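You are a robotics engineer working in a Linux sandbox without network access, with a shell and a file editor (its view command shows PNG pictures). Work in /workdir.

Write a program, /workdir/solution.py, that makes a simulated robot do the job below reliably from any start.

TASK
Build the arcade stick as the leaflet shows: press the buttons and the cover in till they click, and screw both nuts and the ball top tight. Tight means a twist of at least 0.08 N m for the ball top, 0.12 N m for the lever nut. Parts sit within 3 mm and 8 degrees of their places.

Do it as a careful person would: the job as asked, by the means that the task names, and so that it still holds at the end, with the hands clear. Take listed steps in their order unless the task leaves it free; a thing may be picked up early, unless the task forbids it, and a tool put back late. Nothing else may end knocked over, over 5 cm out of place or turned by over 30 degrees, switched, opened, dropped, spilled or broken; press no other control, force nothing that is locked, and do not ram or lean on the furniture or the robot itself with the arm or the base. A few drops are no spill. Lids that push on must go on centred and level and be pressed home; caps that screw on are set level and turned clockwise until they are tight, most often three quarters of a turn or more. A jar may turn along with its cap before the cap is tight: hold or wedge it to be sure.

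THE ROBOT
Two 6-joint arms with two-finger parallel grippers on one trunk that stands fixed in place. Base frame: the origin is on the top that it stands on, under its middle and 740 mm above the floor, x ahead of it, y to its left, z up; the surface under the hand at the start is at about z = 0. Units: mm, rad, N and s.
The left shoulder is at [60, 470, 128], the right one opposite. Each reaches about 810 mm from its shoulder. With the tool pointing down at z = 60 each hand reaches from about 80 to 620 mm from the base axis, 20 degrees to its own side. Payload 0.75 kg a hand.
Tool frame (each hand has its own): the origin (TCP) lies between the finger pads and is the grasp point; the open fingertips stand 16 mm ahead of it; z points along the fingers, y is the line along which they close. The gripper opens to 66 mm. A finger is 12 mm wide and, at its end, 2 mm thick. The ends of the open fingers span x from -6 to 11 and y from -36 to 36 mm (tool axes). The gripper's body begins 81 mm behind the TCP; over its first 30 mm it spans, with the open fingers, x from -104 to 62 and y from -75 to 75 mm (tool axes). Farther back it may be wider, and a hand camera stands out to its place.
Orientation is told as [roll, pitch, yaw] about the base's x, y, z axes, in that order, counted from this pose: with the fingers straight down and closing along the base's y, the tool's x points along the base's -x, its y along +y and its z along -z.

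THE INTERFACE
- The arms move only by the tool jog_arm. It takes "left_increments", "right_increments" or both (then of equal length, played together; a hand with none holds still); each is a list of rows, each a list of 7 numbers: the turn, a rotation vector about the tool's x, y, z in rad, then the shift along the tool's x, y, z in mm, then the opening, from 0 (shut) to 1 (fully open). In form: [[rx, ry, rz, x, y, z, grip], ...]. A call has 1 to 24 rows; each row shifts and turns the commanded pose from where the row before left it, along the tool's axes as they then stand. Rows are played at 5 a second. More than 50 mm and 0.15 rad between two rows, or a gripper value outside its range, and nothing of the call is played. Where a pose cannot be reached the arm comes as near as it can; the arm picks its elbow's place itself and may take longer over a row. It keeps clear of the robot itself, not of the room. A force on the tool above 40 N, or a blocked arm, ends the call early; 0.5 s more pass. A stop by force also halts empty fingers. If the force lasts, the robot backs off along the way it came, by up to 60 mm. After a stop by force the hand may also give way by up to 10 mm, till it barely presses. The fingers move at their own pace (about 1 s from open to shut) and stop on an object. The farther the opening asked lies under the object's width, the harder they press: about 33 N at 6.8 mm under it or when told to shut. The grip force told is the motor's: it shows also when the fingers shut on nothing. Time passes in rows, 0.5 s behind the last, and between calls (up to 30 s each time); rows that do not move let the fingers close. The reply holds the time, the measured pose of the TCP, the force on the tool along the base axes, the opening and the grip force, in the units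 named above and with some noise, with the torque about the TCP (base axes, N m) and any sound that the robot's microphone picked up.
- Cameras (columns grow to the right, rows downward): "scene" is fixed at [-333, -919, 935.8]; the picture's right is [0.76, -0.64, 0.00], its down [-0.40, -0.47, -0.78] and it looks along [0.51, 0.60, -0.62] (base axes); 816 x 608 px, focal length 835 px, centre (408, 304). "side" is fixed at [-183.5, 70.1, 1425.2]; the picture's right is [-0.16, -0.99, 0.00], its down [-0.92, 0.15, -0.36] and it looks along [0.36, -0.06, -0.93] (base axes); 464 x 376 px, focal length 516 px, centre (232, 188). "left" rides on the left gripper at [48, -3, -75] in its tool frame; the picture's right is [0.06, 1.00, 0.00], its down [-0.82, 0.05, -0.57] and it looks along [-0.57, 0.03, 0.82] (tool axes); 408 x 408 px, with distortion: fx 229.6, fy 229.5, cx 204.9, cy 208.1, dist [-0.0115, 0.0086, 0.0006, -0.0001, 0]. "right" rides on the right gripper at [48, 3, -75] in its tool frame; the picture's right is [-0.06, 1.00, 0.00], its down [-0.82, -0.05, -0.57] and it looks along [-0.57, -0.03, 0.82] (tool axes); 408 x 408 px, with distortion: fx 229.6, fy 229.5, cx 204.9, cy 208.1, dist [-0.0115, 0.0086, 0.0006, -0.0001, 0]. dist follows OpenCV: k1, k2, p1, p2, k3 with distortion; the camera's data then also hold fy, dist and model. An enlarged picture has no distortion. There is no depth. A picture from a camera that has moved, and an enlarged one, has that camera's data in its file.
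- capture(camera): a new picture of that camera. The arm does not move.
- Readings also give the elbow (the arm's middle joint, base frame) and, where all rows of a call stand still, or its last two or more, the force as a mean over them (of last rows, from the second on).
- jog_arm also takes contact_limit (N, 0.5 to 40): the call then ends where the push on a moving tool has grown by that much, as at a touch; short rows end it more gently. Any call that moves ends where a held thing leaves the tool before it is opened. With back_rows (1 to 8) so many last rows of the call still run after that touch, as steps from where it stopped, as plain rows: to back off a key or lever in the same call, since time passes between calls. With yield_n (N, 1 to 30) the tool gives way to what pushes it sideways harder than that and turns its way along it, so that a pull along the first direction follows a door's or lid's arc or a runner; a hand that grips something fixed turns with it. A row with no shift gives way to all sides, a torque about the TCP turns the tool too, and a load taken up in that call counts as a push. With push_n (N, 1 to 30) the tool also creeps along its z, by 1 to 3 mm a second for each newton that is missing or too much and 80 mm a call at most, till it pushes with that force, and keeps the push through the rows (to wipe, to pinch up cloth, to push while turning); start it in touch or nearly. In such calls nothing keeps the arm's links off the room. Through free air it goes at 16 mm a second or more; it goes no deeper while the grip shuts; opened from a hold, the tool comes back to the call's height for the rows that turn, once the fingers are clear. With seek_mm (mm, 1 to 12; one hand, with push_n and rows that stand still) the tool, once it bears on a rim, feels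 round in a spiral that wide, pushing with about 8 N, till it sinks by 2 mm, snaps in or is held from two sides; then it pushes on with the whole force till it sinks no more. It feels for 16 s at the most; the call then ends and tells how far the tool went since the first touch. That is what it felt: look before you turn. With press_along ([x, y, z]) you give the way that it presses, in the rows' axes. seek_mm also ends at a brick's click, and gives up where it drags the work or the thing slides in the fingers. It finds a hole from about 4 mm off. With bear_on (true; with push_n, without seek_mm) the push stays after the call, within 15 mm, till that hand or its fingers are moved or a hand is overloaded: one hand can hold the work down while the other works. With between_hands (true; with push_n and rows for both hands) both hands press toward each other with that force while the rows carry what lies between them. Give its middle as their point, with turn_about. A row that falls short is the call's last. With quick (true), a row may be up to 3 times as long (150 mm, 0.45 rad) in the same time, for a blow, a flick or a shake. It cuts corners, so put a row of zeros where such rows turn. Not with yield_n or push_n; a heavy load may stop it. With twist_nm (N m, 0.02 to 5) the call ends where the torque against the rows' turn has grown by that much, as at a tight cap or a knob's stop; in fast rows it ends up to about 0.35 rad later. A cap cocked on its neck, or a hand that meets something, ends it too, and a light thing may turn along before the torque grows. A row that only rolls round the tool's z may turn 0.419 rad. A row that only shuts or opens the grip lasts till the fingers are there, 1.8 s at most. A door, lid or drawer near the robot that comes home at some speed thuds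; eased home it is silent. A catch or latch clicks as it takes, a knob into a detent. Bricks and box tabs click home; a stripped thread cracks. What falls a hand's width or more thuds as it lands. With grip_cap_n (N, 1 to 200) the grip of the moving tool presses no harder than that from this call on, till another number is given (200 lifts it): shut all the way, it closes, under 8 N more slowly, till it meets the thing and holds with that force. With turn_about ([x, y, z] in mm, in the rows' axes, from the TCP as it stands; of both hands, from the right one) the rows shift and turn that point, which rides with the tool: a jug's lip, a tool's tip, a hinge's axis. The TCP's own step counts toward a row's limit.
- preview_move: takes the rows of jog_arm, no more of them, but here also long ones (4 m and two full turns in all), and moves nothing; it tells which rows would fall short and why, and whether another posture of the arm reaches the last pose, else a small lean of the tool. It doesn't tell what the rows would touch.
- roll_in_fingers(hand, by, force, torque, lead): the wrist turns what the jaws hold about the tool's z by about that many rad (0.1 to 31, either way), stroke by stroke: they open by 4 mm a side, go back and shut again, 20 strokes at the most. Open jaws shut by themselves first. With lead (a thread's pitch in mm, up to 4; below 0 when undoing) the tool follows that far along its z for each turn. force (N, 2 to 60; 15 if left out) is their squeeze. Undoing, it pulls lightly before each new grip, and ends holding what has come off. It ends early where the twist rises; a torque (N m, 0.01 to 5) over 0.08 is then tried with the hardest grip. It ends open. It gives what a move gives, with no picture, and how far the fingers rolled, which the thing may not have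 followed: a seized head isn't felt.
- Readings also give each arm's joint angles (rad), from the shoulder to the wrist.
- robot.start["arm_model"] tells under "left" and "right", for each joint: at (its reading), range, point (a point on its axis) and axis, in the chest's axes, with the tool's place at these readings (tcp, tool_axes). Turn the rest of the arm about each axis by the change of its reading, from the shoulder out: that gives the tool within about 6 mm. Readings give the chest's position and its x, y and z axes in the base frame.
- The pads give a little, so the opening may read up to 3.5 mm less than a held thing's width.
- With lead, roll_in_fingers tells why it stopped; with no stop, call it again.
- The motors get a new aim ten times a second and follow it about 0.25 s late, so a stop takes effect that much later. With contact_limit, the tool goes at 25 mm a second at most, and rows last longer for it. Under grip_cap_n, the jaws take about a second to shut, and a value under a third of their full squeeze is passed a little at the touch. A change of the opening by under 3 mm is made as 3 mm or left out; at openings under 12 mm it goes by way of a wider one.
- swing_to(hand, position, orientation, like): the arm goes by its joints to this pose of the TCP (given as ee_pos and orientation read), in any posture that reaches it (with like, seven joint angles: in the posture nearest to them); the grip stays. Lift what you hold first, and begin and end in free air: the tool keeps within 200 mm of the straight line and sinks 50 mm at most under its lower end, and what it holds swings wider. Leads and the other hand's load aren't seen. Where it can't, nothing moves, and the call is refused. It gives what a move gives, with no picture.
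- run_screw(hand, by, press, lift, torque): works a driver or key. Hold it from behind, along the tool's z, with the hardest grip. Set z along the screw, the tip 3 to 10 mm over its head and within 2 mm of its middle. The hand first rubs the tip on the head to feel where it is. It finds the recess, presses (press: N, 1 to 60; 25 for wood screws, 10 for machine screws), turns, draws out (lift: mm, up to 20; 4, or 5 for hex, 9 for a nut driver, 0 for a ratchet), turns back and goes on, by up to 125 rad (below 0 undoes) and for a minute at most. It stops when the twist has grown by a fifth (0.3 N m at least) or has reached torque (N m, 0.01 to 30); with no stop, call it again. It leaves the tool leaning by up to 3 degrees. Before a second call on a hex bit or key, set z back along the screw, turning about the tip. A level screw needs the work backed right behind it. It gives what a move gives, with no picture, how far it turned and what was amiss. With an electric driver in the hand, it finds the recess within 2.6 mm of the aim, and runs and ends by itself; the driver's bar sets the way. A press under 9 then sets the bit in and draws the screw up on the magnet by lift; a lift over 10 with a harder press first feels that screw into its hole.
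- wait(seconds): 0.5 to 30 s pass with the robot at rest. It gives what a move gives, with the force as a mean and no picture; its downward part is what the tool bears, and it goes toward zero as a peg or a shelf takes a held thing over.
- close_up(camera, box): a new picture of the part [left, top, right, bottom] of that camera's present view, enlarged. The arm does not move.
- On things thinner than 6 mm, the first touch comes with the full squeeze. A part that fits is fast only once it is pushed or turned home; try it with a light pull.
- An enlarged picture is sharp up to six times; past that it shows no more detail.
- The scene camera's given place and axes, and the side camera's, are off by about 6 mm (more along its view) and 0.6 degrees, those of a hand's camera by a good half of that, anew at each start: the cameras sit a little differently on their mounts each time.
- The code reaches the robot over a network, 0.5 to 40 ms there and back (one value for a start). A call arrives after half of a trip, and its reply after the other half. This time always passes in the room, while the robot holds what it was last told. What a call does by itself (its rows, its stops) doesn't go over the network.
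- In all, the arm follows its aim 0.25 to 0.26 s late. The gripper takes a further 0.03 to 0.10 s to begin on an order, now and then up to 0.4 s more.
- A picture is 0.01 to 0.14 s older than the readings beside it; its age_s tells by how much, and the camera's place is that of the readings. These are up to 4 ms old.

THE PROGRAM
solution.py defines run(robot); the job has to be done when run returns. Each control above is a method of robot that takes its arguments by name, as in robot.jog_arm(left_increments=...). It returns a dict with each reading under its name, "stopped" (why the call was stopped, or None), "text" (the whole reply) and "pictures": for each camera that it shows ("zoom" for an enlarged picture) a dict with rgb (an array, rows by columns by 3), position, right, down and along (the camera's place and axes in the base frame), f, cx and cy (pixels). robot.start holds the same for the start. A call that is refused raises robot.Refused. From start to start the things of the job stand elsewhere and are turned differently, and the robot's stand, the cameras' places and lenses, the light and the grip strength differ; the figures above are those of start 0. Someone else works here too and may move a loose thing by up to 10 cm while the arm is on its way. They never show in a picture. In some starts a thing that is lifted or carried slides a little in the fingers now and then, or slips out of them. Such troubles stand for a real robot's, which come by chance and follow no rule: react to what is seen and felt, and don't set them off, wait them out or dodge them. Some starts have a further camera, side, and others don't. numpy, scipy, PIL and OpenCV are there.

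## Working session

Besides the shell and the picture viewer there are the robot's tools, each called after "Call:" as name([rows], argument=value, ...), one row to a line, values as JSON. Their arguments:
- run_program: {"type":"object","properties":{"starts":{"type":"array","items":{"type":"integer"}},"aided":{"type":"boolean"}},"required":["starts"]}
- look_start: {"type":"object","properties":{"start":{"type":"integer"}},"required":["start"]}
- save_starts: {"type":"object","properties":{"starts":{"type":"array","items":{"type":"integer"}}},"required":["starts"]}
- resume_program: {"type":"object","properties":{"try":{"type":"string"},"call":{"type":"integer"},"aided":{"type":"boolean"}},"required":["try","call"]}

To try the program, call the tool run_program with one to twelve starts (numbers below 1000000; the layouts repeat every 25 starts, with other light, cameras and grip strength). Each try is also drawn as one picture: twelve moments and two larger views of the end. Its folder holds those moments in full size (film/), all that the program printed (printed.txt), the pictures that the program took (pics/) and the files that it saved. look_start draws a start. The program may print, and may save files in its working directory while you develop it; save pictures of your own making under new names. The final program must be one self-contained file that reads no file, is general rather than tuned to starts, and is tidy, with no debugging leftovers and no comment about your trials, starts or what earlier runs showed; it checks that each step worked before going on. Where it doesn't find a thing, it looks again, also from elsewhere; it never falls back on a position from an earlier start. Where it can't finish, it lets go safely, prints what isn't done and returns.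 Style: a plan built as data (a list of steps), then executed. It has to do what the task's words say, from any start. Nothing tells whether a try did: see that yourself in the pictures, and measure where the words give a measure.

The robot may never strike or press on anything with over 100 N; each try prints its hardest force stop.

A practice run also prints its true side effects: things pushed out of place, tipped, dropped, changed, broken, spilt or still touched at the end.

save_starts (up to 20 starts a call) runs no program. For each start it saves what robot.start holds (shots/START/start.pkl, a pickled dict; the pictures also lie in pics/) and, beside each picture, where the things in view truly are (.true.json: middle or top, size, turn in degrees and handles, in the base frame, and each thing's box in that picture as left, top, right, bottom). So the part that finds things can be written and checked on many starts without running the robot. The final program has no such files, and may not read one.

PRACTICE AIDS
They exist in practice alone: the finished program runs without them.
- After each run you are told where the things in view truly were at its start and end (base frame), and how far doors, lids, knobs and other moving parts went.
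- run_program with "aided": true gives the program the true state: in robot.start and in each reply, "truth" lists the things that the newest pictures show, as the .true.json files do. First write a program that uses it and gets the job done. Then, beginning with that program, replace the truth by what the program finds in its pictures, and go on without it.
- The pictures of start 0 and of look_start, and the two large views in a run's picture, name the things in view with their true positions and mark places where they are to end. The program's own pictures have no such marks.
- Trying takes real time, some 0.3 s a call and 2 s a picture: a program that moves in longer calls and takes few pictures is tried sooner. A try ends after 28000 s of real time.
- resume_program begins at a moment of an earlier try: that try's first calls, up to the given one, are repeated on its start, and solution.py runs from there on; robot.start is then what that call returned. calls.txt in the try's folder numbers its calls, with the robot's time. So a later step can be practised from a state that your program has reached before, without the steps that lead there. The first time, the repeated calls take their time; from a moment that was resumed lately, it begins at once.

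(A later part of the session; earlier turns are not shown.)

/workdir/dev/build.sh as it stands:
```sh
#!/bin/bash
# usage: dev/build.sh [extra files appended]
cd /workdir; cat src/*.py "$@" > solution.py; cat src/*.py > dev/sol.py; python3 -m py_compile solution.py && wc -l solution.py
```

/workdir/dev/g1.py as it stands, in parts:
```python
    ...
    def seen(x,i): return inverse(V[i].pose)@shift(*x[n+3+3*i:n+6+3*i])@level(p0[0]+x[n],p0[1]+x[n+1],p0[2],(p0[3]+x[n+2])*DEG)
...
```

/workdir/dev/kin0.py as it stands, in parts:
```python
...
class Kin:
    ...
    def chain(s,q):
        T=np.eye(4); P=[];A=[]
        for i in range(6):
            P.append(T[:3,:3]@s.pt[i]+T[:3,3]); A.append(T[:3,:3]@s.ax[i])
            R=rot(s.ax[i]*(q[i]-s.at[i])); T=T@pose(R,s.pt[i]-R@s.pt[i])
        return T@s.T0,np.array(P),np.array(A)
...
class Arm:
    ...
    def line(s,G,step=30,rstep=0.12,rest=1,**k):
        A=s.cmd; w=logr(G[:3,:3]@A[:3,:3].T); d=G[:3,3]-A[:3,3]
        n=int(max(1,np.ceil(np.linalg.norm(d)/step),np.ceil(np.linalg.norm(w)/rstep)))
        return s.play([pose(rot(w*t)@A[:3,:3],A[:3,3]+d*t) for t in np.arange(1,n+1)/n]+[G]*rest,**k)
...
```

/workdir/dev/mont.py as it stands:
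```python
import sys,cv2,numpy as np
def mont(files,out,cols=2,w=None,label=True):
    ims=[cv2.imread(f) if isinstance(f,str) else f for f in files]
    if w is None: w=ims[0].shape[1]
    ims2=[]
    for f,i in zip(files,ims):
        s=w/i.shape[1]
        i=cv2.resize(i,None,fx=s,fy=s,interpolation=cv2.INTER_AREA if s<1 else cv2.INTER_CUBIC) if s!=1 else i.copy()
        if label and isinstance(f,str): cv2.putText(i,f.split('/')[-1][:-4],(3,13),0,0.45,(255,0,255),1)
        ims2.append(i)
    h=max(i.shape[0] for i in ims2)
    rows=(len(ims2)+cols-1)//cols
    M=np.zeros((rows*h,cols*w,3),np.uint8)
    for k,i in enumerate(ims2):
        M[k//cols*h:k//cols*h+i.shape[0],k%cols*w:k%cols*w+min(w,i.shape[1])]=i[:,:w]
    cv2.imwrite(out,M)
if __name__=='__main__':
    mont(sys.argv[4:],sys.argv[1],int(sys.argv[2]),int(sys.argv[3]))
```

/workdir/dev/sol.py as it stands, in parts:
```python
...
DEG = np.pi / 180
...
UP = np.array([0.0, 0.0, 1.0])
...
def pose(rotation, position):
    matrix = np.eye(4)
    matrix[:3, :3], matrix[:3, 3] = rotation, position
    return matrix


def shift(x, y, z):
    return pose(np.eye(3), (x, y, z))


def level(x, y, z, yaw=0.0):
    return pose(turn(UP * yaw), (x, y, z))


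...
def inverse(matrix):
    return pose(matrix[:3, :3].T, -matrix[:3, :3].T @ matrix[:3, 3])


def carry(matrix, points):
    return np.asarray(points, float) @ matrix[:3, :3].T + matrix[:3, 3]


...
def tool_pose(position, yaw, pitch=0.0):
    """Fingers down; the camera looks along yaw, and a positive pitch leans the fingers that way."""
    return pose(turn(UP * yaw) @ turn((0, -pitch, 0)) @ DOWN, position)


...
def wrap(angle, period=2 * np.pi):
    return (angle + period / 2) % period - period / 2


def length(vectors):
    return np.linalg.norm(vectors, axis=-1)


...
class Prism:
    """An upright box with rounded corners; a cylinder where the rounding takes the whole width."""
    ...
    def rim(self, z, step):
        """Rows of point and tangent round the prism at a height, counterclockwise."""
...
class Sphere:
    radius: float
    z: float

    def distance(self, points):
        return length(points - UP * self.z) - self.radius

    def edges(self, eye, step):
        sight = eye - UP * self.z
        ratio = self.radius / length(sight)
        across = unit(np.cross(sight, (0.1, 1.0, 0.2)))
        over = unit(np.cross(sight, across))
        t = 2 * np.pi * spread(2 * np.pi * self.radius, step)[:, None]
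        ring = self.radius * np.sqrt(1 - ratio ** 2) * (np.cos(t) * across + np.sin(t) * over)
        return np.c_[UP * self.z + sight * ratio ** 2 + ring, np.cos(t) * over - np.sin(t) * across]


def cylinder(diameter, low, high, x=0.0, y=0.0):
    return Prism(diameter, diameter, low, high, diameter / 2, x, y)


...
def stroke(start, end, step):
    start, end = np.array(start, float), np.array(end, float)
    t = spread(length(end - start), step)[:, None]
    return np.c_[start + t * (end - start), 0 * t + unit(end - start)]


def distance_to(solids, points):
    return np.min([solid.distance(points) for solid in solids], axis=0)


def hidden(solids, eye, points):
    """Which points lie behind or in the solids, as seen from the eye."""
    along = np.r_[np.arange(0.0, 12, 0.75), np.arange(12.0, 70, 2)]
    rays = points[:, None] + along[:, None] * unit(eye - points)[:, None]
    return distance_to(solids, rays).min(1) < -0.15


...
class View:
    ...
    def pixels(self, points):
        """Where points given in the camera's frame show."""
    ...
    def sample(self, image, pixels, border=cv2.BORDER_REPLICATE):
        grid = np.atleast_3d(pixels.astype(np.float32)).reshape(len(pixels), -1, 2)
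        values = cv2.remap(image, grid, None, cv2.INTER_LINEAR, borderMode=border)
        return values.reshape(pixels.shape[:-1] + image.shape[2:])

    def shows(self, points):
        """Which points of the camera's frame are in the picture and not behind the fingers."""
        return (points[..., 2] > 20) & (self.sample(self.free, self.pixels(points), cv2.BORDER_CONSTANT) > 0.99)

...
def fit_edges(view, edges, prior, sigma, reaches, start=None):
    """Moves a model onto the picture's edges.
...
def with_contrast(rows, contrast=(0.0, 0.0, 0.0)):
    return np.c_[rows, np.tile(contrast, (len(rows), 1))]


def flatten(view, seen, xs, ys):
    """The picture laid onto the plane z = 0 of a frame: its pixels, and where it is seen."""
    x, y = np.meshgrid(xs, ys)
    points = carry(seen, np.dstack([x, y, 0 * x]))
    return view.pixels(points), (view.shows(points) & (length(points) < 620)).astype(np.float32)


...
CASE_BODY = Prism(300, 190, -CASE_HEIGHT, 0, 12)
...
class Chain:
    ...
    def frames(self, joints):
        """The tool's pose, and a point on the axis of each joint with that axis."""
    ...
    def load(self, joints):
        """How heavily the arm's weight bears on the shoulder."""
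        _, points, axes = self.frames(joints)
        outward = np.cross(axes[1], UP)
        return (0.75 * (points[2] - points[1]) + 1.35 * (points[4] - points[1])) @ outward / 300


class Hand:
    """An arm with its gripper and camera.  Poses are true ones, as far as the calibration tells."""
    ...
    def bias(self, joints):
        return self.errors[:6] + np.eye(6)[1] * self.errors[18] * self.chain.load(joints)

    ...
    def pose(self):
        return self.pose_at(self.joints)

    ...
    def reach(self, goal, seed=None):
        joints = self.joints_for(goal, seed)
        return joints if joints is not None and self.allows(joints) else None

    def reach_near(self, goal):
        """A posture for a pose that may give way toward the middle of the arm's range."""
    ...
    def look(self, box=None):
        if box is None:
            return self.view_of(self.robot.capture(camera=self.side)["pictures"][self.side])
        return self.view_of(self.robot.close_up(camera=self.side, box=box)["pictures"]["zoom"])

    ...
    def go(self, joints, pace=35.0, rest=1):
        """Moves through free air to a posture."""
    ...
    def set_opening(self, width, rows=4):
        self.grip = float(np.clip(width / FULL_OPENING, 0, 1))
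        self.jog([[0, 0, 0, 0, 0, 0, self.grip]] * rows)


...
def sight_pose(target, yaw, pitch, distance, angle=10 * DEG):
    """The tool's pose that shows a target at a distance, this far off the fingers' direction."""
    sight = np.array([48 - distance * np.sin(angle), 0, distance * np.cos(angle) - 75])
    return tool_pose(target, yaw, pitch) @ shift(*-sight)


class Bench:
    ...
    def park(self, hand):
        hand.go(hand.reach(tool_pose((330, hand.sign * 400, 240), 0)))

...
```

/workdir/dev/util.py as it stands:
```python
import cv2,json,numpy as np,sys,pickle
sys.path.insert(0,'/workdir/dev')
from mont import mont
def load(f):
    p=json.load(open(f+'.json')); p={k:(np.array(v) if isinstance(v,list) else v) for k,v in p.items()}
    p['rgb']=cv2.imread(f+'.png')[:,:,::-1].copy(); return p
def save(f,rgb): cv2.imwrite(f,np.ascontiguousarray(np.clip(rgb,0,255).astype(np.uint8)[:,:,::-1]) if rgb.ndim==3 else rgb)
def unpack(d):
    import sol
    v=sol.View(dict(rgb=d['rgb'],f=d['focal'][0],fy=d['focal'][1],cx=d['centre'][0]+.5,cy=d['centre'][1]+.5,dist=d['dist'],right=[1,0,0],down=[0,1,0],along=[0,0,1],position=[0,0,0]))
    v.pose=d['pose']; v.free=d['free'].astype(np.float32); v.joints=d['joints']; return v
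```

View /workdir/v/a.png

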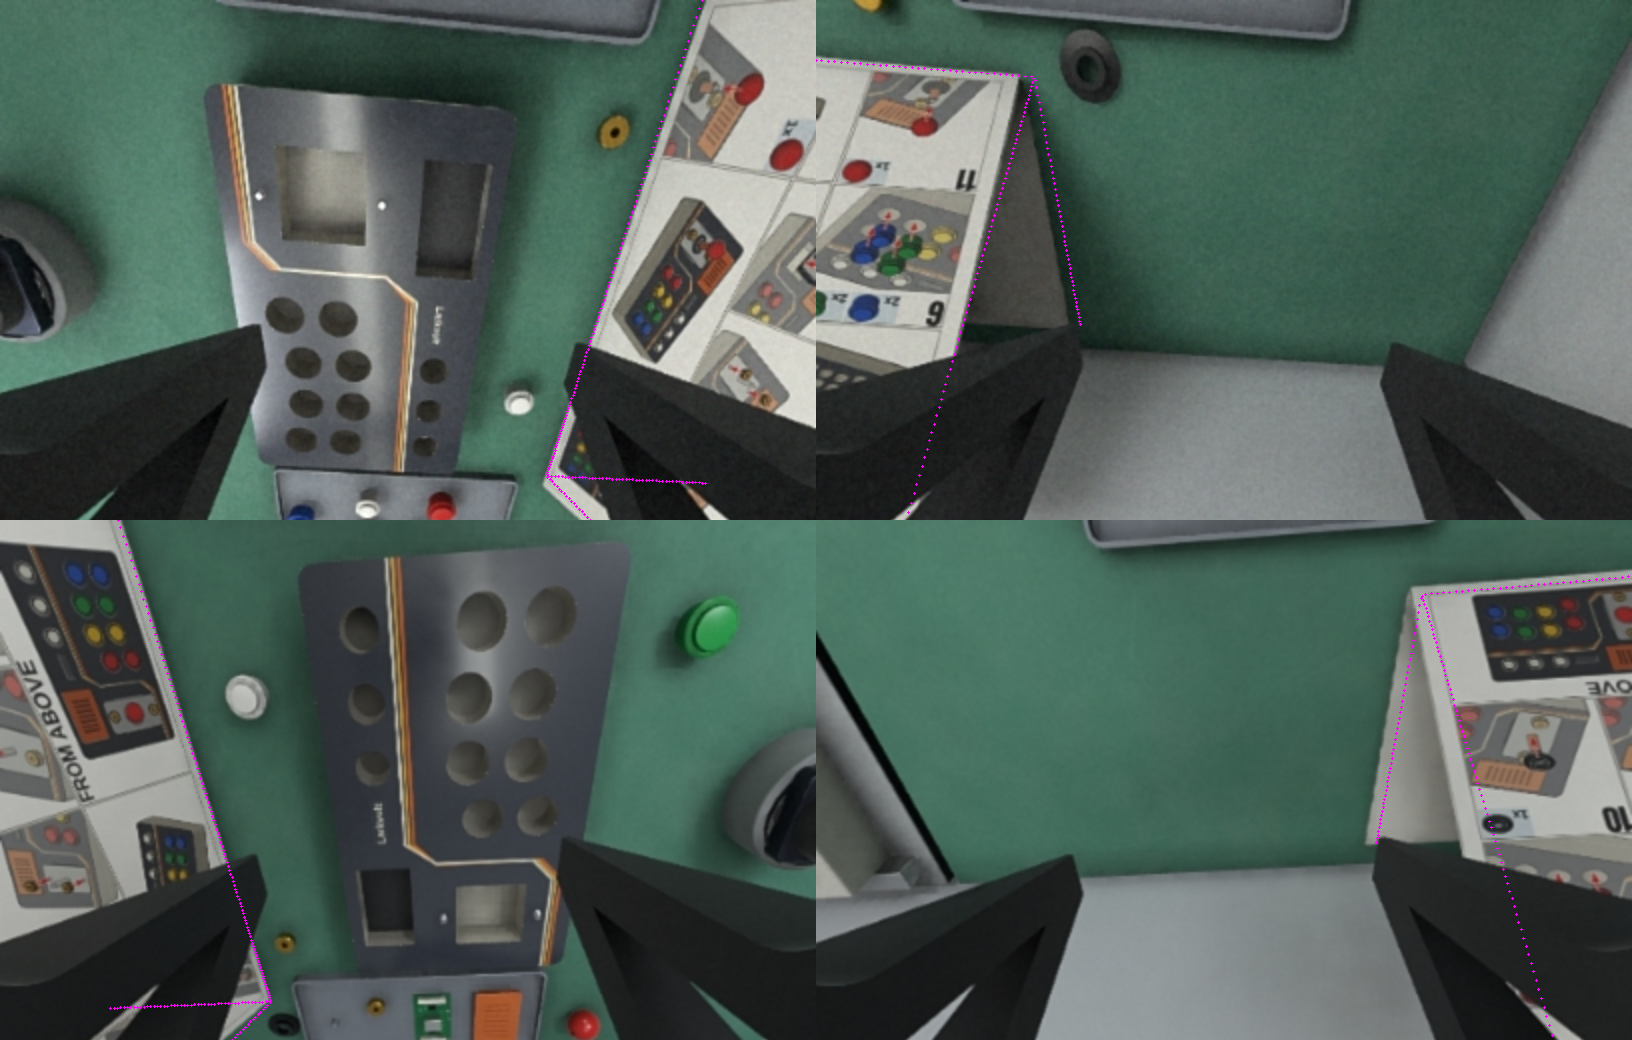

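```bash
cd /workdir && cat > dev/x3.py <<'EOF'


import pickle,os
def pack(view):
    return dict(rgb=view.rgb, focal=view.focal, centre=view.centre, dist=view.dist, pose=view.pose, free=view.free.astype(np.uint8), joints=view.joints)
def run(robot):
    np.set_printoptions(precision=2,suppress=True,linewidth=170)
    D=pickle.load(open('/workdir/runs/008_start3/survey.pkl','rb'))
    b=Bench(robot); b.case=D['case']
    for h,e,l in zip(b.hands,D['errors'],D['learnt']): h.errors=e; h.learnt=l
    L,R=b.hands; out=[]
    R.go(R.reach(tool_pose((270,-130,200),0)))
    L.go(L.reach(sight_pose(np.array([270,-130,270.]),-90*DEG,55*DEG,330,35*DEG)))
    for yaw,w in ((0,66),(90,66),(90,20),(0,0)):
        R.go(R.reach(tool_pose((270,-130,200),yaw*DEG))); R.set_opening(w,7)
        out.append((pack(L.look([84,60,324,300])),R.pose,R.width,R.chain.frames(R.joints+R.bias(R.joints))[1]))
    print(R.reply['text'])
    b.park(R)
    L.go(L.reach(sight_pose(np.array([540,0,150.]),-35*DEG,45*DEG,430,35*DEG)))
    out.append((pack(L.look()),))
    b.park(L)
    pickle.dump(out,open('grip.pkl','wb'))
EOF
dev/build.sh dev/x3.py
```

```text
737 solution.py
```

Call:
resume_program(try="008_start3", call=79)

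```text
start 3: the program crashed; ended at 146 s after 17 calls; force stops 0; side effects: none; picture: runs/011_start3/film.png
truly, at the start (base frame, mm): arcade stick case middle [260.0, -22.0, 29.0], turned -87.0 degrees; lever unit middle [217.0, 442.0, 35.0], turned -90.0 degrees; shaft sleeve middle [521.0, 398.0, 16.0], turned -179.0 degrees; dust disc middle [288.0, 358.0, 9.0], turned 95.0 degrees; encoder board middle [290.0, 232.0, 11.0], turned -90.0 degrees; large push button middle [284.0, -310.0, 17.0], turned -90.0 degrees; large push button middle [417.0, -106.0, 13.0], turned 114.0 degrees; large push button middle [63.0, -324.0, 13.0], turned -21.0 degrees; large push button middle [506.0, -398.0, 13.0], turned 151.0 degrees; large push button middle [247.0, -466.0, 13.0], turned 43.0 degrees; large push button middle [346.0, -310.0, 17.0], turned -90.0 degrees; large push button middle [381.0, -458.0, 13.0], turned -21.0 degrees; large push button middle [422.0, -168.0, 13.0], turned 18.0 degrees; small push button middle [236.0, -343.0, 17.0], turned -146.0 degrees; small push button middle [284.0, -248.0, 17.0], turned -90.0 degrees; small push button middle [415.0, -276.0, 17.0], turned 89.0 degrees
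truly, at the end (base frame, mm): arcade stick case middle [260.0, -22.0, 29.0], turned -87.0 degrees; lever unit middle [217.0, 442.0, 35.0], turned -90.0 degrees; shaft sleeve middle [521.0, 398.0, 16.0], turned -179.0 degrees; dust disc middle [288.0, 358.0, 9.0], turned 95.0 degrees; encoder board middle [290.0, 232.0, 11.0], turned -90.0 degrees; large push button middle [284.0, -310.0, 17.0], turned -90.0 degrees; large push button middle [417.0, -106.0, 13.0], turned 114.0 degrees; large push button middle [63.0, -324.0, 13.0], turned -21.0 degrees; large push button middle [506.0, -398.0, 13.0], turned 151.0 degrees; large push button middle [247.0, -466.0, 13.0], turned 43.0 degrees; large push button middle [346.0, -310.0, 17.0], turned -90.0 degrees; large push button middle [381.0, -458.0, 13.0], turned -21.0 degrees; large push button middle [422.0, -168.0, 13.0], turned 18.0 degrees; small push button middle [236.0, -343.0, 17.0], turned -146.0 degrees; small push button middle [284.0, -248.0, 17.0], turned -90.0 degrees; small push button middle [415.0, -276.0, 17.0], turned 89.0 degrees
clock: 143.5
left_ee_pos: [272.1, 111.6, 271.4]
left_orientation: [0.025, -0.977, -1.611]
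left_force: [2.2, -1.3, 0.2]
left_mean force: [1.58, -1.48, 0.0]
left_wrist_torque: [0.01, 0.01, -0.04]
left_width: 66.0
left_finger_force: 0.1
left_joint angles: [0.735, -0.222, 0.0, 1.962, 0.934, 0.881, -1.292]
left_elbow: [53.9, 474.9, 433.9]
right_ee_pos: [272.5, -126.5, 200.4]
right_orientation: [-0.002, -0.037, -0.019]
right_force: [0.2, 0.0, -0.9]
right_mean force: [-0.06, -0.15, -0.61]
right_wrist_torque: [-0.06, 0.08, -0.02]
right_width: 0.0
right_finger_force: 21.4
right_joint angles: [1.033, 0.141, 0.0, 1.485, -0.033, 1.499, 1.054]
right_elbow: [112.0, -383.1, 417.0]
right joints allow a turn about the tool's z of: [1.92, -4.014]
chest position: [0.1, -0.0, 128.1]
chest axes: [[1.0, 0.0, 0.0], [0.0, 1.0, 0.0], [0.0, 0.0, 1.0]]
Traceback (most recent call last):
  File "solution.py", line 734, in run
    L.go(L.reach(sight_pose(np.array([540,0,150.]),-35*DEG,45*DEG,430,35*DEG)))
    ~~~~^^^^^^^^^^^^^^^^^^^^^^^^^^^^^^^^^^^^^^^^^^^^^^^^^^^^^^^^^^^^^^^^^^^^^^^
  File "solution.py", line 623, in go
    raise Trouble(f"the {self.side} hand cannot reach there")
<run_path>.Trouble: the left hand cannot reach there
```

```bash
cd /workdir && sed -i 's/L.go(L.reach(sight_pose(np.array(\[540,0,150.\]),-35\*DEG,45\*DEG,430,35\*DEG)))/L.go(L.reach_near(sight_pose(np.array([540,0,150.]),-55*DEG,45*DEG,480,35*DEG)))/; /print(R.reply/d' dev/x3.py && dev/build.sh dev/x3.py && python3 - <<'EOF'
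import sys; sys.path.insert(0,'dev')
from util import *
from sol import *
class R: pass
r=R(); r.start=pickle.load(open(f'shots/3/start.pkl','rb')); L=Hand(r,'left')
G=sight_pose(np.array([540,0,150.]),-55*DEG,45*DEG,480,35*DEG); print(G[:3,3],L.reach_near(G))
EOF
```

```text
736 solution.py
[318.75230358 315.97445664 214.25924219] [ 0.21320501 -0.57389966  2.33520621  0.67729103  0.87218462 -1.05794992]
```

Call:
resume_program(try="008_start3", call=79)

```text
start 3: the program ran to its end; ended at 153 s after 20 calls; force stops 0; side effects: none; picture: runs/012_start3/film.png
truly, at the start (base frame, mm): arcade stick case middle [260.0, -22.0, 29.0], turned -87.0 degrees; lever unit middle [217.0, 442.0, 35.0], turned -90.0 degrees; shaft sleeve middle [521.0, 398.0, 16.0], turned -179.0 degrees; dust disc middle [288.0, 358.0, 9.0], turned 95.0 degrees; encoder board middle [290.0, 232.0, 11.0], turned -90.0 degrees; large push button middle [284.0, -310.0, 17.0], turned -90.0 degrees; large push button middle [417.0, -106.0, 13.0], turned 114.0 degrees; large push button middle [63.0, -324.0, 13.0], turned -21.0 degrees; large push button middle [506.0, -398.0, 13.0], turned 151.0 degrees; large push button middle [247.0, -466.0, 13.0], turned 43.0 degrees; large push button middle [346.0, -310.0, 17.0], turned -90.0 degrees; large push button middle [381.0, -458.0, 13.0], turned -21.0 degrees; large push button middle [422.0, -168.0, 13.0], turned 18.0 degrees; small push button middle [236.0, -343.0, 17.0], turned -146.0 degrees; small push button middle [284.0, -248.0, 17.0], turned -90.0 degrees; small push button middle [415.0, -276.0, 17.0], turned 89.0 degrees
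truly, at the end (base frame, mm): arcade stick case middle [260.0, -22.0, 29.0], turned -87.0 degrees; lever unit middle [217.0, 442.0, 35.0], turned -90.0 degrees; shaft sleeve middle [521.0, 398.0, 16.0], turned -179.0 degrees; dust disc middle [288.0, 358.0, 9.0], turned 95.0 degrees; encoder board middle [290.0, 232.0, 11.0], turned -90.0 degrees; large push button middle [284.0, -310.0, 17.0], turned -90.0 degrees; large push button middle [417.0, -106.0, 13.0], turned 114.0 degrees; large push button middle [63.0, -324.0, 13.0], turned -21.0 degrees; large push button middle [506.0, -398.0, 13.0], turned 151.0 degrees; large push button middle [247.0, -466.0, 13.0], turned 43.0 degrees; large push button middle [346.0, -310.0, 17.0], turned -90.0 degrees; large push button middle [381.0, -458.0, 13.0], turned -21.0 degrees; large push button middle [422.0, -168.0, 13.0], turned 18.0 degrees; small push button middle [236.0, -343.0, 17.0], turned -146.0 degrees; small push button middle [284.0, -248.0, 17.0], turned -90.0 degrees; small push button middle [415.0, -276.0, 17.0], turned 89.0 degrees
```

```bash
cd /workdir && cat > dev/t7.py <<'EOF'
from util import *
from sol import *
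O=pickle.load(open('runs/012_start3/grip.pkl','rb')); ims=[]
for (d,T,w,P),plane in zip(O[:4],'xyyx'):
    v=unpack(d); a,z=np.meshgrid(np.arange(-130,130,.5),np.arange(-230,30,.5))
    pts=np.dstack([a,0*a,z]) if plane=='x' else np.dstack([0*a,a,z])
    im=v.sample(v.rgb,v.pixels(carry(inverse(v.pose)@T,pts)))[:,:,::-1]; im=(255*(im/255.)**.5).astype(np.uint8)
    for k in range(-120,130,20): cv2.line(im,(2*k+260,0),(2*k+260,520),(255,0,255) if k==0 else (255,200,0),1); cv2.putText(im,str(k),(2*k+250,10),0,.33,(0,0,255))
    for k in range(-220,30,20): cv2.line(im,(0,2*k+460),(520,2*k+460),(255,0,255) if k==0 else (255,200,0),1); cv2.putText(im,str(k),(0,2*k+460),0,.35,(0,0,255))
    ims.append(im); print(w,carry(inverse(T),v.pose[:3,3]),carry(inverse(T),P).round())
v=unpack(O[4][0]); im=cv2.resize(v.rgb[:,:,::-1],(520,520)); s=520/408
L=level(479,-30,0,-2.7*DEG); top=297*np.array([np.sin(25*DEG),0,np.cos(25*DEG)])
for a,b in (((0,210,0),(0,-210,0)),((0,210,0),top+(0,210,0)),((0,-210,0),top-(0,210,0)),(top+(0,210,0),top-(0,210,0))):
    for p in v.pixels(carry(inverse(v.pose)@L,stroke(a,b,5)[:,:3])): cv2.circle(im,(int(s*p[0]),int(s*p[1])),1,(255,0,255),-1)
ims.append(im)
mont(ims,'v/a.png',3)
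EOF
python3 dev/t7.py
```

```text
66.0 [  5.9072016  332.40959778 -72.17745231] [[ 209. -339.  120.]
 [ 209. -339.   72.]
 [ 156. -254. -217.]
 [  52.  -84. -205.]
 [  -1.    1. -199.]
 [  -0.    1.  -94.]]
66.0 [-331.70220496    9.25257228  -65.98528079] [[ 343.  209.  120.]
 [ 342.  209.   72.]
 [ 254.  156. -216.]
 [  84.   52. -204.]
 [  -1.   -0. -199.]
 [  -1.   -0.  -94.]]
20.2 [-332.61211881    4.78068824  -70.06364463] [[ 338.  212.  120.]
 [ 338.  212.   72.]
 [ 253.  158. -217.]
 [  83.   52. -205.]
 [  -1.   -0. -199.]
 [  -1.   -0.  -94.]]
0.0 [  7.34384236 332.77574525 -69.47864607] [[ 209. -340.  120.]
 [ 209. -340.   72.]
 [ 156. -254. -217.]
 [  52.  -84. -205.]
 [  -1.    1. -199.]
 [  -0.    1.  -94.]]
```

View /workdir/v/a.png

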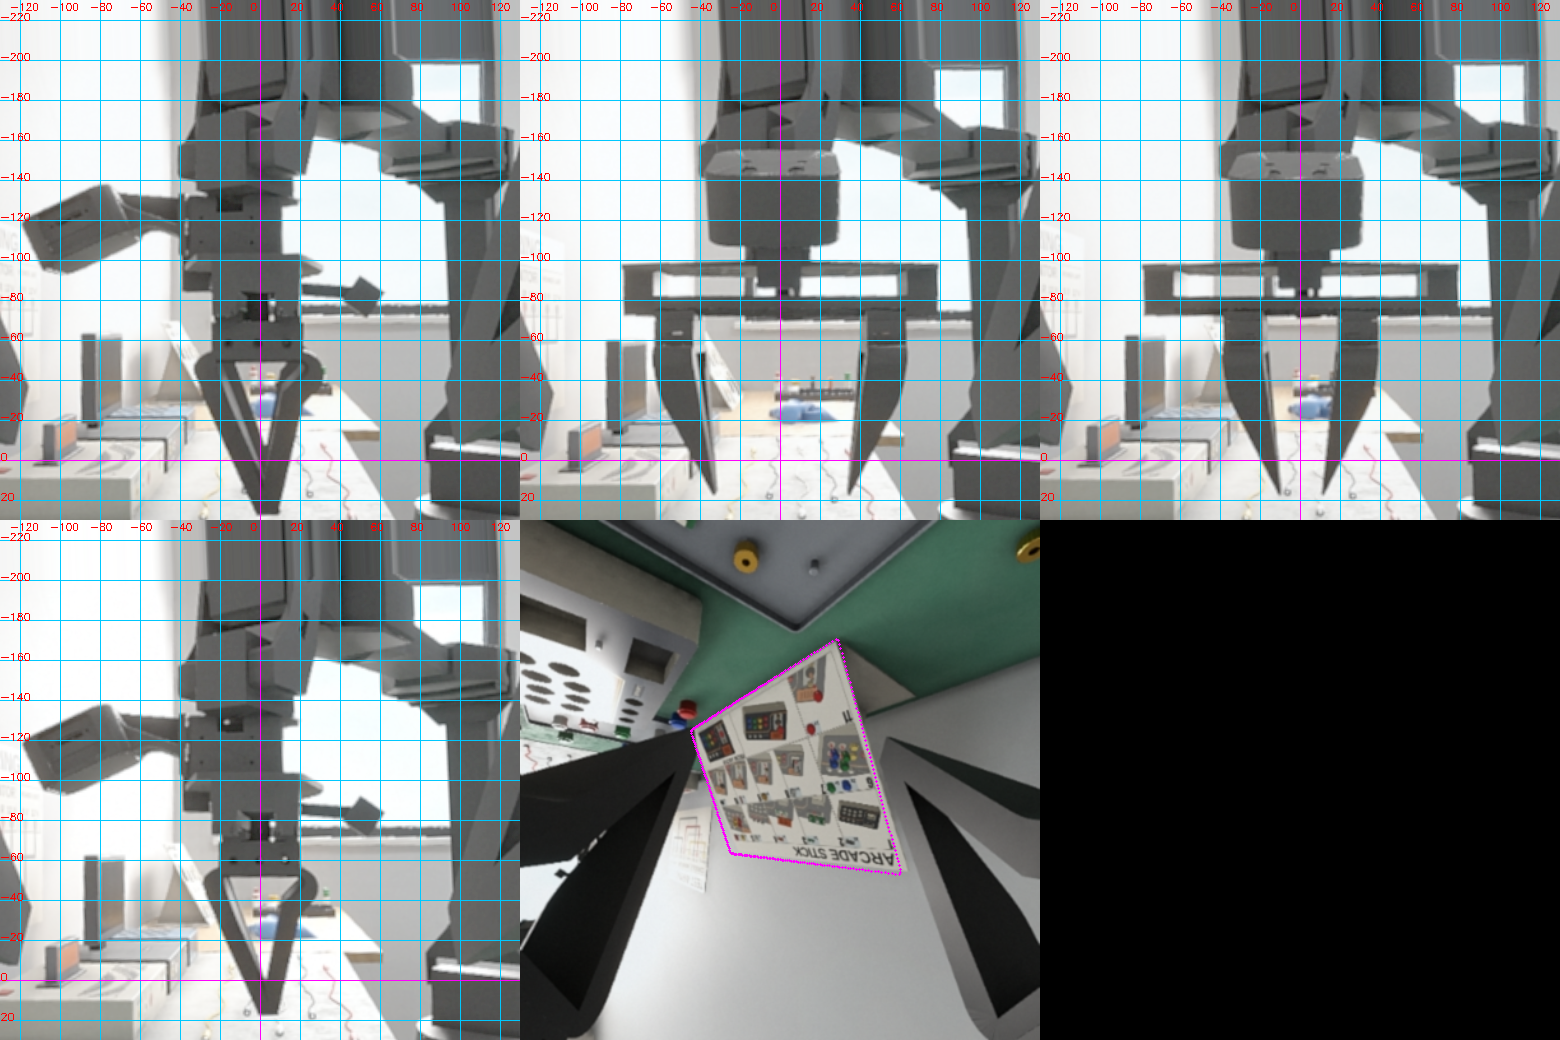

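```bash
cd /workdir
git init -q 2>/dev/null; mv src/c_hand.py src/d_hand.py; mv src/d_bench.py src/e_bench.py
cat > src/c_parts.py <<'EOF'


# ---------------------------------------------------------------- the parts

@dataclass(eq=False)
class Form:
    """The shape of a part that stands on z = 0, and how the fingers take it."""
    solids: list
    marks: list             # flat outlines on the solids, such as the mouths of holes
    outline: list           # flat outlines at one height, by which the part is searched for
    face: list              # points that show its colour
    grip_width: float
    grip_height: float
    grip_depth: float       # how far the fingertips reach below that height
    symmetry: float = 0.0   # the turn after which it looks the same; 0 where it is round
    grip_yaws: tuple = tuple(np.arange(0, 360, 15) * DEG)

    @property
    def radius(self):
        return length(self.outline[0].rim(0, 2)[:, :2]).max()

    @property
    def height(self):
        return max(solid.high for solid in self.solids)

    def edges(self, eye, step):
        rows = np.vstack([shape.edges(eye, step) for shape in self.solids + self.marks])
        return rows[~hidden(self.solids, eye, rows[:, :3])]


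@dataclass(eq=False)
class Kind:
    name: str
    form: Form
    count: int
    hue: tuple = (-180, 180)
    saturation: tuple = (0.0, 1.0)
    brightness: tuple = (0.0, 99.0)     # compared with the ground round it

    def has_colour(self, colour, ground):
        hue, saturation, _ = cv2.cvtColor(np.float32([[colour]]) / 255, cv2.COLOR_RGB2HSV)[0, 0]
        values = (wrap(hue, 360), saturation, colour.sum() / (ground.sum() + 1))
        return all(low <= value <= high for value, (low, high) in zip(values, (self.hue, self.saturation, self.brightness)))


@dataclass(eq=False)
class Thing:
    kind: Kind
    pose: np.ndarray
    score: float = 1.0


def ring(diameter, z, x=0.0, y=0.0):
    return cylinder(diameter, z, z, x, y)


def spots(diameter, z):
    return ring(diameter, z).rim(z, diameter / 4)[:, :3]


def button(body):
    return Form([cylinder(body, 1.2, 17), cylinder(body + 4, 17, 20), cylinder(body - 4.7, 20.6, 25.2)], [],
                [ring(body + 4, 19)], spots(body / 2, 25), body + 4, 18.5, 5.5)


LARGE, SMALL = button(29.8), button(23.8)
NUT = Kind("nut", Form([cylinder(19.8, 0, 11.5)], [ring(6, 11.5)], [ring(19.8, 11.5), ring(6, 11.5)], spots(13, 11.5),
                       20, 7.5, 4), 2, (22, 65), (0.3, 1))
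SLEEVE = Kind("sleeve", Form([cylinder(13.2, 0, 32)], [ring(9.6, 32)], [ring(11.5, 32)],
                             np.r_[spots(11.4, 32), spots(11.4, 28), spots(11.4, 24)], 13, 26, 6), 1, (5, 35), (0.3, 1))
DISC = Kind("dust disc", Form([cylinder(37.8, 0, 2.4), cylinder(22, 2.4, 9)], [ring(14, 9)], [ring(37.8, 2)],
                              np.r_[spots(30, 2.4), spots(18, 9)], 22, 6.2, 2.6), 1, saturation=(0, 0.45), brightness=(0, 0.95))
BALL = Kind("ball top", Form([Sphere(17.4, 17.4)], [], [ring(35.5, 17.4)], spots(18, 32), 35, 17.4, 9), 1, (-15, 14), (0.45, 1))
BOARD = Kind("encoder board",
             Form([Prism(74, 42, 0, 1.6, 2), Prism(16, 18, 1.6, 14.5, 0.5), Prism(5, 30, 1.6, 7.8, 0.1, 31),
                   Prism(5, 30, 1.6, 7.8, 0.1, -31)], [],
                  [Prism(74, 42, 5, 5, 2), Prism(5, 30, 5, 5, 0.1, 31), Prism(5, 30, 5, 5, 0.1, -31)],
                  [(x, y, 1.6) for x in (-20, -10, 10, 20) for y in (-16, 16)], 16, 9.5, 4.5, np.pi, (90 * DEG, -90 * DEG)),
             1, (110, 175), (0.15, 1))
COVER = Kind("cover", Form([Prism(81.6, 49.6, 6, 9.8, 3), Prism(74, 42, 0, 6, 1)], [], [Prism(81.6, 49.6, 9, 9, 3)],
                           spots(36, 10), 50, 8, 4.5, np.pi, (0, np.pi)), 1, (5, 35), (0.25, 1))
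LEVER = Kind("lever unit",
             Form([Prism(55, 102, 27, 29.3, 5), Prism(55.6, 55.6, 0, 27, 1), cylinder(9, 29.3, 62), cylinder(6.4, 62, 69.5)],
                  [ring(7.2, 29.3, 0, 40), ring(7.2, 29.3, 0, -40)],
                  [Prism(55, 102, 29, 29, 5), ring(7.2, 29, 0, 40), ring(7.2, 29, 0, -40)],
                  spots(44, 29.3), 9, 50, 9, np.pi), 1, saturation=(0, 0.35))
WHITE = Kind("white button", SMALL, 3, saturation=(0, 0.3), brightness=(1.1, 99))
RED = Kind("red button", LARGE, 2, (-15, 14), (0.3, 1))
YELLOW = Kind("yellow button", LARGE, 2, (35, 70), (0.25, 1))
GREEN = Kind("green button", LARGE, 2, (105, 160), (0.3, 1))
BLUE = Kind("blue button", LARGE, 2, (-165, -115), (0.3, 1))
KINDS = [BOARD, COVER, WHITE, RED, YELLOW, GREEN, BLUE, LEVER, NUT, SLEEVE, DISC, BALL]


def unhidden(rows, eye, covers):
    """The rows whose points no cover hides; covers are pairs of a pose and solids."""
    for place, solids in covers:
        into = inverse(place)
        points = carry(into, rows[:, :3])
        near = np.flatnonzero(distance_to(solids, points) < 70)
        rows = np.delete(rows, near[hidden(solids, carry(into, eye), points[near])], 0)
    return rows


def fit_form(view, form, prior, sigma, reach, covers=(), start=None):
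    """Fits a part, searching this many mm round where it is expected; covers are in the camera's frame."""
    scale = view.focal[0] / prior[2, 3]
    finest = max(1.2, 0.55 * scale)

    def edges(seen):
        rows = form.edges(inverse(seen)[:3, 3], max(0.7, 1.5 / scale, form.radius / 25))
        rows = rows[view.shows(carry(seen, rows[:, :3]))]
        into = inverse(seen)
        return with_contrast(unhidden(rows, into[:3, 3], [(into @ place, solids) for place, solids in covers]))
    return fit_edges(view, edges, prior, sigma, np.geomspace(max(reach * scale, finest), finest, 6), start)


def direction_field(view, seen, xs, ys):
    """The direction of the picture's edges on a plane, as the cosine and sine of twice their angle."""
    pixels, known = flatten(view, seen, xs, ys)
    cell = (xs[1] - xs[0]) * view.focal[0] / abs(inverse(seen)[2, 3])
    tones = view.sample(cv2.GaussianBlur(view.tones, (0, 0), max(0.3, 0.4 * cell)), pixels)
    dx, dy = (cv2.Sobel(tones, cv2.CV_32F, k, 1 - k, scale=1 / 8) for k in (1, 0))
    weight = known / ((dx * dx + dy * dy).sum(2) + (0.03 * min(cell, 1.0)) ** 2)
    return (dx * dx - dy * dy).sum(2) * weight, 2 * (dx * dy).sum(2) * weight


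def match_outline(view, form, area):
    """Poses on the bench, within an area (least and greatest x and y), where a form's outline shows."""
    cell = 1.0 if form.radius < 25 else 2.0
    xs, ys = np.arange(area[0], area[2], cell), np.arange(area[1], area[3], cell)
    fields = direction_field(view, inverse(view.pose) @ shift(0, 0, form.outline[0].high + 2), xs, ys)
    rows = np.vstack([shape.rim(0, 0.5) for shape in form.outline])
    half = int(form.radius / cell) + 2
    yaws = np.arange(0, form.symmetry, 4 * DEG) if form.symmetry else [0.0]
    scores = []
    for yaw in yaws:
        i, j = np.round(carry(level(0, 0, 0, yaw), rows[:, :3])[:, :2] / cell + half).astype(int).T
        angle = 2 * (np.arctan2(rows[:, 4], rows[:, 3]) + yaw)
        score = 0
        for image, wave in zip(fields, (np.cos, np.sin)):
            kernel = np.zeros((2 * half + 1, 2 * half + 1), np.float32)
            np.add.at(kernel, (j, i), -wave(angle) / len(rows))
            score = score + cv2.filter2D(image, -1, kernel, borderType=cv2.BORDER_CONSTANT)
        scores.append(score)
    best = np.max(scores, axis=0)
    peaks = np.argwhere((best > 0.45) & (best == cv2.dilate(best, np.ones((half, half)))))
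    return [(level(xs[i], ys[j], 0, yaws[np.argmax([score[j, i] for score in scores])]), best[j, i]) for j, i in peaks]


def colours_of(view, form, seen):
    """The colour of a part's face and that of the ground round it."""
    around = form.outline[0].rim(0, 4)
    around = around[:, :3] + 8 * np.cross(around[:, 3:], UP) + UP * form.outline[0].high
    return [np.median(view.sample(view.rgb, view.pixels(carry(seen, points))), axis=0) for points in (form.face, around)]
EOF
python3 - <<'EOF'
p='src/a_geometry.py'; s=open(p).read()
s=s.replace('''    z: float

    def distance''','''    z: float

    @property
    def high(self):
        return self.z + self.radius

    def distance''')
open(p,'w').write(s)
EOF
dev/build.sh; cat > dev/d1.py <<'EOF'
from util import *
from sol import *
import time
np.set_printoptions(precision=2,suppress=True,linewidth=170)
out=[]
for s in (0,1,2,5,7,10,13,17):
    D=pickle.load(open(f'runs/010_start{s}/survey.pkl','rb')); V=[unpack(d) for d in D['views']]; t=time.time()
    for i,v in enumerate(V):
        x,y=np.meshgrid(np.arange(-30,700,10.),np.arange(-620,640,10.)); P=carry(inverse(v.pose),np.dstack([x,y,0*x+15]))
        k=v.shows(P)&(length(P)<540); area=(x[k].min()-10,y[k].min()-10,x[k].max()+10,y[k].max()+10)
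        for form in dict.fromkeys(k.form for k in KINDS):
            for p,sc in match_outline(v,form,area):
                p=shift(0,0,2)@p; seen=inverse(v.pose)@p; col,gr=colours_of(v,form,seen)
                ks=[k for k in KINDS if k.form is form and k.has_colour(col,gr)]
                if not ks: continue
                if CASE_BODY.distance(carry(inverse(D['case']),p[:3,3]))<5: continue
                f=fit_form(v,form,seen,(6,6,2,.3*DEG,.3*DEG,10*DEG),2.5)
                out.append(dict(s=s,i=i,kind=ks[0].name,pose=v.pose@f.seen,sc=sc,m=f.matched,n=f.tried,col=col,gr=gr,k=v.focal[0]/seen[2,3],seen=f.seen))
    print(s,len(out),time.time()-t)
pickle.dump(out,open('v/det.pkl','wb'))
EOF
python3 dev/d1.py
```

```text
874 solution.py
0 226 38.60679340362549
1 424 36.24315786361694
2 634 34.83057498931885
5 887 34.14294385910034
7 1107 35.61915969848633
10 1265 35.55616903305054
13 1528 37.40934634208679
17 1740 35.99814224243164
```

```bash
cd /workdir && cat >> dev/util.py <<'EOF'
def truth(s):
    import glob
    T={}
    for f in glob.glob(f'/workdir/shots/{s%25}/pics/*.true.json')+glob.glob(f'/workdir/shots/{s%25+25}/pics/*.true.json'):
        for t in json.load(open(f))['things']: T[(t['name'],*t['centre'][:2])]=t
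    return list(T.values())
EOF
cat > dev/d2.py <<'EOF'
from util import *
from sol import *
import collections
np.set_printoptions(precision=2,suppress=True,linewidth=190)
O=pickle.load(open('v/det.pkl','rb'))
EX={0:dict(nut=[(380,279),(353,200)],ball=[(372,474)],cover=[(275,223)]),1:dict(nut=[(447,124),(363,211)],ball=[(123,249)],cover=[(225,240)]),
2:dict(nut=[(324,477),(336,264)],ball=[(274,279)],cover=[(201,303)]),5:dict(nut=[(594,276),(360,196)],ball=[(148,327)],cover=[(220,220)]),
7:dict(nut=[(421,109),(372,208)],ball=[(377,471)],cover=[(234,235)]),10:dict(nut=[(358,365),(362,271)],ball=[(22,260)],cover=[(224,297)]),
13:dict(nut=[(352,195),(135,202)],ball=[(579,334)],cover=[(214,222)]),17:dict(nut=[(403,357),(364,210)],ball=[(504,340)],cover=[(225,237)])}
NM={'lever unit':'lever unit','sleeve':'shaft sleeve','dust disc':'dust disc','encoder board':'encoder board','white button':'small push button'}
st=collections.defaultdict(lambda:([],[])); best=collections.defaultdict(list)
TR={s:truth(s) for s in EX}
for o in O:
    k=o['kind']; e={'nut':'nut','ball top':'ball','cover':'cover'}.get(k)
    c=EX[o['s']][e] if e else [t['centre'][:2] for t in TR[o['s']] if t['name']==NM.get(k,'large push button')]
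    d=length(np.array(c)-o['pose'][:2,3]); o['ok']=d.min()<17; o['sh']=o['m']/max(1,o['n'])
    st[k][0 if o['ok'] else 1].append(o)
    if o['ok']: best[k,o['s'],d.argmin()].append(o['sh'])
for k,(T,F) in st.items():
    print(k,len(T),len(F),'true share',np.percentile([o['sh'] for o in T],[0,10,50]),'sc',np.percentile([o['sc'] for o in T],[0,10,50]),'best per thing',np.sort([max(v) for kk,v in best.items() if kk[0]==k])[:5],len([kk for kk in best if kk[0]==k]))
    H=np.array([[*cv2.cvtColor(np.float32([[o['col']]])/255,cv2.COLOR_RGB2HSV)[0,0][:2],o['col'].sum()/o['gr'].sum()] for o in T]); H[:,0]=wrap(H[:,0],360); print('    hsv',H.min(0),H.max(0))
    F=[o for o in F if not(o['pose'][0,3]>470 and abs(o['pose'][1,3]-10)<225)]
    print('    false',len(F),[(o['s'],o['i'],round(o['sh'],2),round(float(o['sc']),2),*map(int,o['pose'][:2,3])) for o in sorted(F,key=lambda o:-o['sh'])[:6]])
EOF
python3 dev/d2.py
```

```text
cover 28 50 true share [0.39 0.51 0.68] sc [0.5  0.55 0.96] best per thing [0.67 0.67 0.72 0.75 0.76] 8
    hsv [17.06  0.55  1.06] [21.23  0.74  1.32]
    false 2 [(13, 5, 0.6, 0.46, 208, 186), (5, 7, 0.47, 0.53, 221, 261)]
white button 82 75 true share [0.46 0.58 0.69] sc [0.47 0.76 0.96] best per thing [0.58 0.58 0.67 0.68 0.68] 24
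    hsv [-175.38    0.      1.49] [180.     0.12   3.12]
    false 24 [(7, 6, 0.48, 0.46, 305, 233), (7, 6, 0.46, 0.46, 306, 240), (2, 6, 0.44, 0.59, 527, 337), (17, 16, 0.41, 0.58, 407, 89), (2, 13, 0.41, 0.54, 525, 338), (5, 15, 0.4, 0.68, 292, 225)]
blue button 61 12 true share [0.26 0.41 0.56] sc [0.47 0.62 0.92] best per thing [0.51 0.55 0.57 0.58 0.63] 16
    hsv [-142.58    0.58    0.63] [-136.36    0.81    1.75]
    false 1 [(10, 6, 0.38, 0.53, 410, -88)]
red button 64 80 true share [0.25 0.36 0.66] sc [0.52 0.82 0.98] best per thing [0.56 0.56 0.58 0.68 0.69] 16
    hsv [1.06 0.56 0.45] [4.54 0.83 1.38]
    false 36 [(2, 7, 0.69, 1.0, 274, 280), (2, 6, 0.68, 0.99, 273, 279), (17, 9, 0.65, 0.99, 498, 339), (1, 6, 0.54, 0.98, 130, 251), (13, 11, 0.54, 0.51, 569, 334), (17, 10, 0.53, 0.58, 498, 339)]
lever unit 22 148 true share [0.65 0.69 0.77] sc [0.45 0.49 0.86] best per thing [0.76 0.77 0.79 0.82 0.83] 8
    hsv [33.91  0.01  1.08] [175.38   0.11   1.93]
    false 64 [(1, 6, 0.62, 0.47, 317, 150), (7, 6, 0.56, 0.46, 306, 154), (1, 7, 0.54, 0.49, 238, 150), (13, 6, 0.53, 0.52, 279, 212), (5, 6, 0.53, 0.54, 285, 213), (13, 15, 0.53, 0.49, 278, 215)]
nut 53 174 true share [0.32 0.47 0.59] sc [0.47 0.7  0.96] best per thing [0.53 0.57 0.58 0.62 0.64] 16
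    hsv [35.61  0.54  0.74] [45.    0.79  1.91]
    false 82 [(13, 0, 0.63, 0.51, 336, -242), (13, 15, 0.62, 0.66, 404, -73), (13, 6, 0.6, 0.46, 410, -84), (13, 21, 0.6, 0.55, 337, -249), (13, 6, 0.57, 0.47, 399, -62), (13, 2, 0.56, 0.69, 405, -82)]
sleeve 54 359 true share [0.2  0.25 0.55] sc [0.45 0.57 0.76] best per thing [0.28 0.66 0.7  0.73 0.73] 9
    hsv [16.74  0.42  0.66] [34.66  0.77  1.39]
    false 37 [(13, 21, 0.55, 0.48, 385, 40), (7, 23, 0.52, 0.79, 283, -319), (13, 15, 0.48, 0.63, 386, 54), (7, 27, 0.47, 0.57, 285, -315), (1, 6, 0.43, 0.49, 212, 276), (13, 16, 0.41, 0.5, 388, 58)]
dust disc 30 129 true share [0.67 0.8  0.85] sc [0.57 0.7  0.95] best per thing [0.8  0.84 0.86 0.89 0.92] 8
    hsv [-150.      0.01    0.3 ] [180.     0.31   0.76]
    false 42 [(7, 18, 0.54, 0.47, -21, 17), (1, 6, 0.53, 0.47, 452, 123), (17, 6, 0.44, 0.51, 406, 88), (5, 15, 0.44, 0.59, 294, 205), (13, 15, 0.4, 0.49, 286, 206), (13, 15, 0.38, 0.52, 389, 80)]
ball top 35 90 true share [0.13 0.49 0.7 ] sc [0.48 0.57 0.98] best per thing [0.64 0.74 0.77 0.84 0.84] 8
    hsv [0.98 0.58 0.95] [3.82 0.81 1.34]
    false 64 [(0, 27, 1.0, 0.98, 283, -309), (1, 21, 1.0, 0.99, 274, -312), (1, 23, 1.0, 0.99, 274, -312), (7, 21, 1.0, 0.99, 282, -314), (7, 27, 1.0, 0.99, 282, -314), (10, 21, 1.0, 0.99, 281, -254)]
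yellow button 48 29 true share [0.32 0.43 0.54] sc [0.54 0.9  0.96] best per thing [0.53 0.54 0.58 0.62 0.64] 16
    hsv [44.03  0.29  0.75] [60.22  0.89  2.27]
    false 28 [(2, 12, 0.33, 0.48, 325, 468), (7, 6, 0.28, 0.53, 368, 217), (13, 15, 0.27, 0.67, 145, 190), (5, 9, 0.27, 0.59, 579, 277), (7, 6, 0.26, 0.61, 415, 116), (13, 15, 0.24, 0.64, 342, 186)]
encoder board 29 11 true share [0.5  0.59 0.69] sc [0.49 0.53 0.75] best per thing [0.69 0.69 0.78 0.79 0.81] 8
    hsv [125.45   0.28   0.59] [145.71   0.67   0.88]
    false 10 [(7, 21, 0.41, 0.47, 307, -185), (5, 27, 0.39, 0.5, 428, -386), (13, 27, 0.34, 0.52, 420, -385), (7, 21, 0.31, 0.45, 211, -188), (13, 29, 0.31, 0.51, 418, -385), (7, 23, 0.31, 0.46, 214, -184)]
green button 56 21 true share [0.19 0.4  0.64] sc [0.45 0.59 0.95] best per thing [0.6  0.61 0.63 0.64 0.66] 16
    hsv [124.41   0.48   0.48] [138.06   0.76   1.45]
    false 13 [(5, 6, 0.49, 0.51, 290, 231), (17, 15, 0.4, 0.59, 404, 98), (5, 15, 0.38, 0.47, 291, 190), (10, 12, 0.38, 0.55, 318, 544), (17, 6, 0.38, 0.53, 409, 95), (5, 6, 0.37, 0.55, 290, 216)]
```

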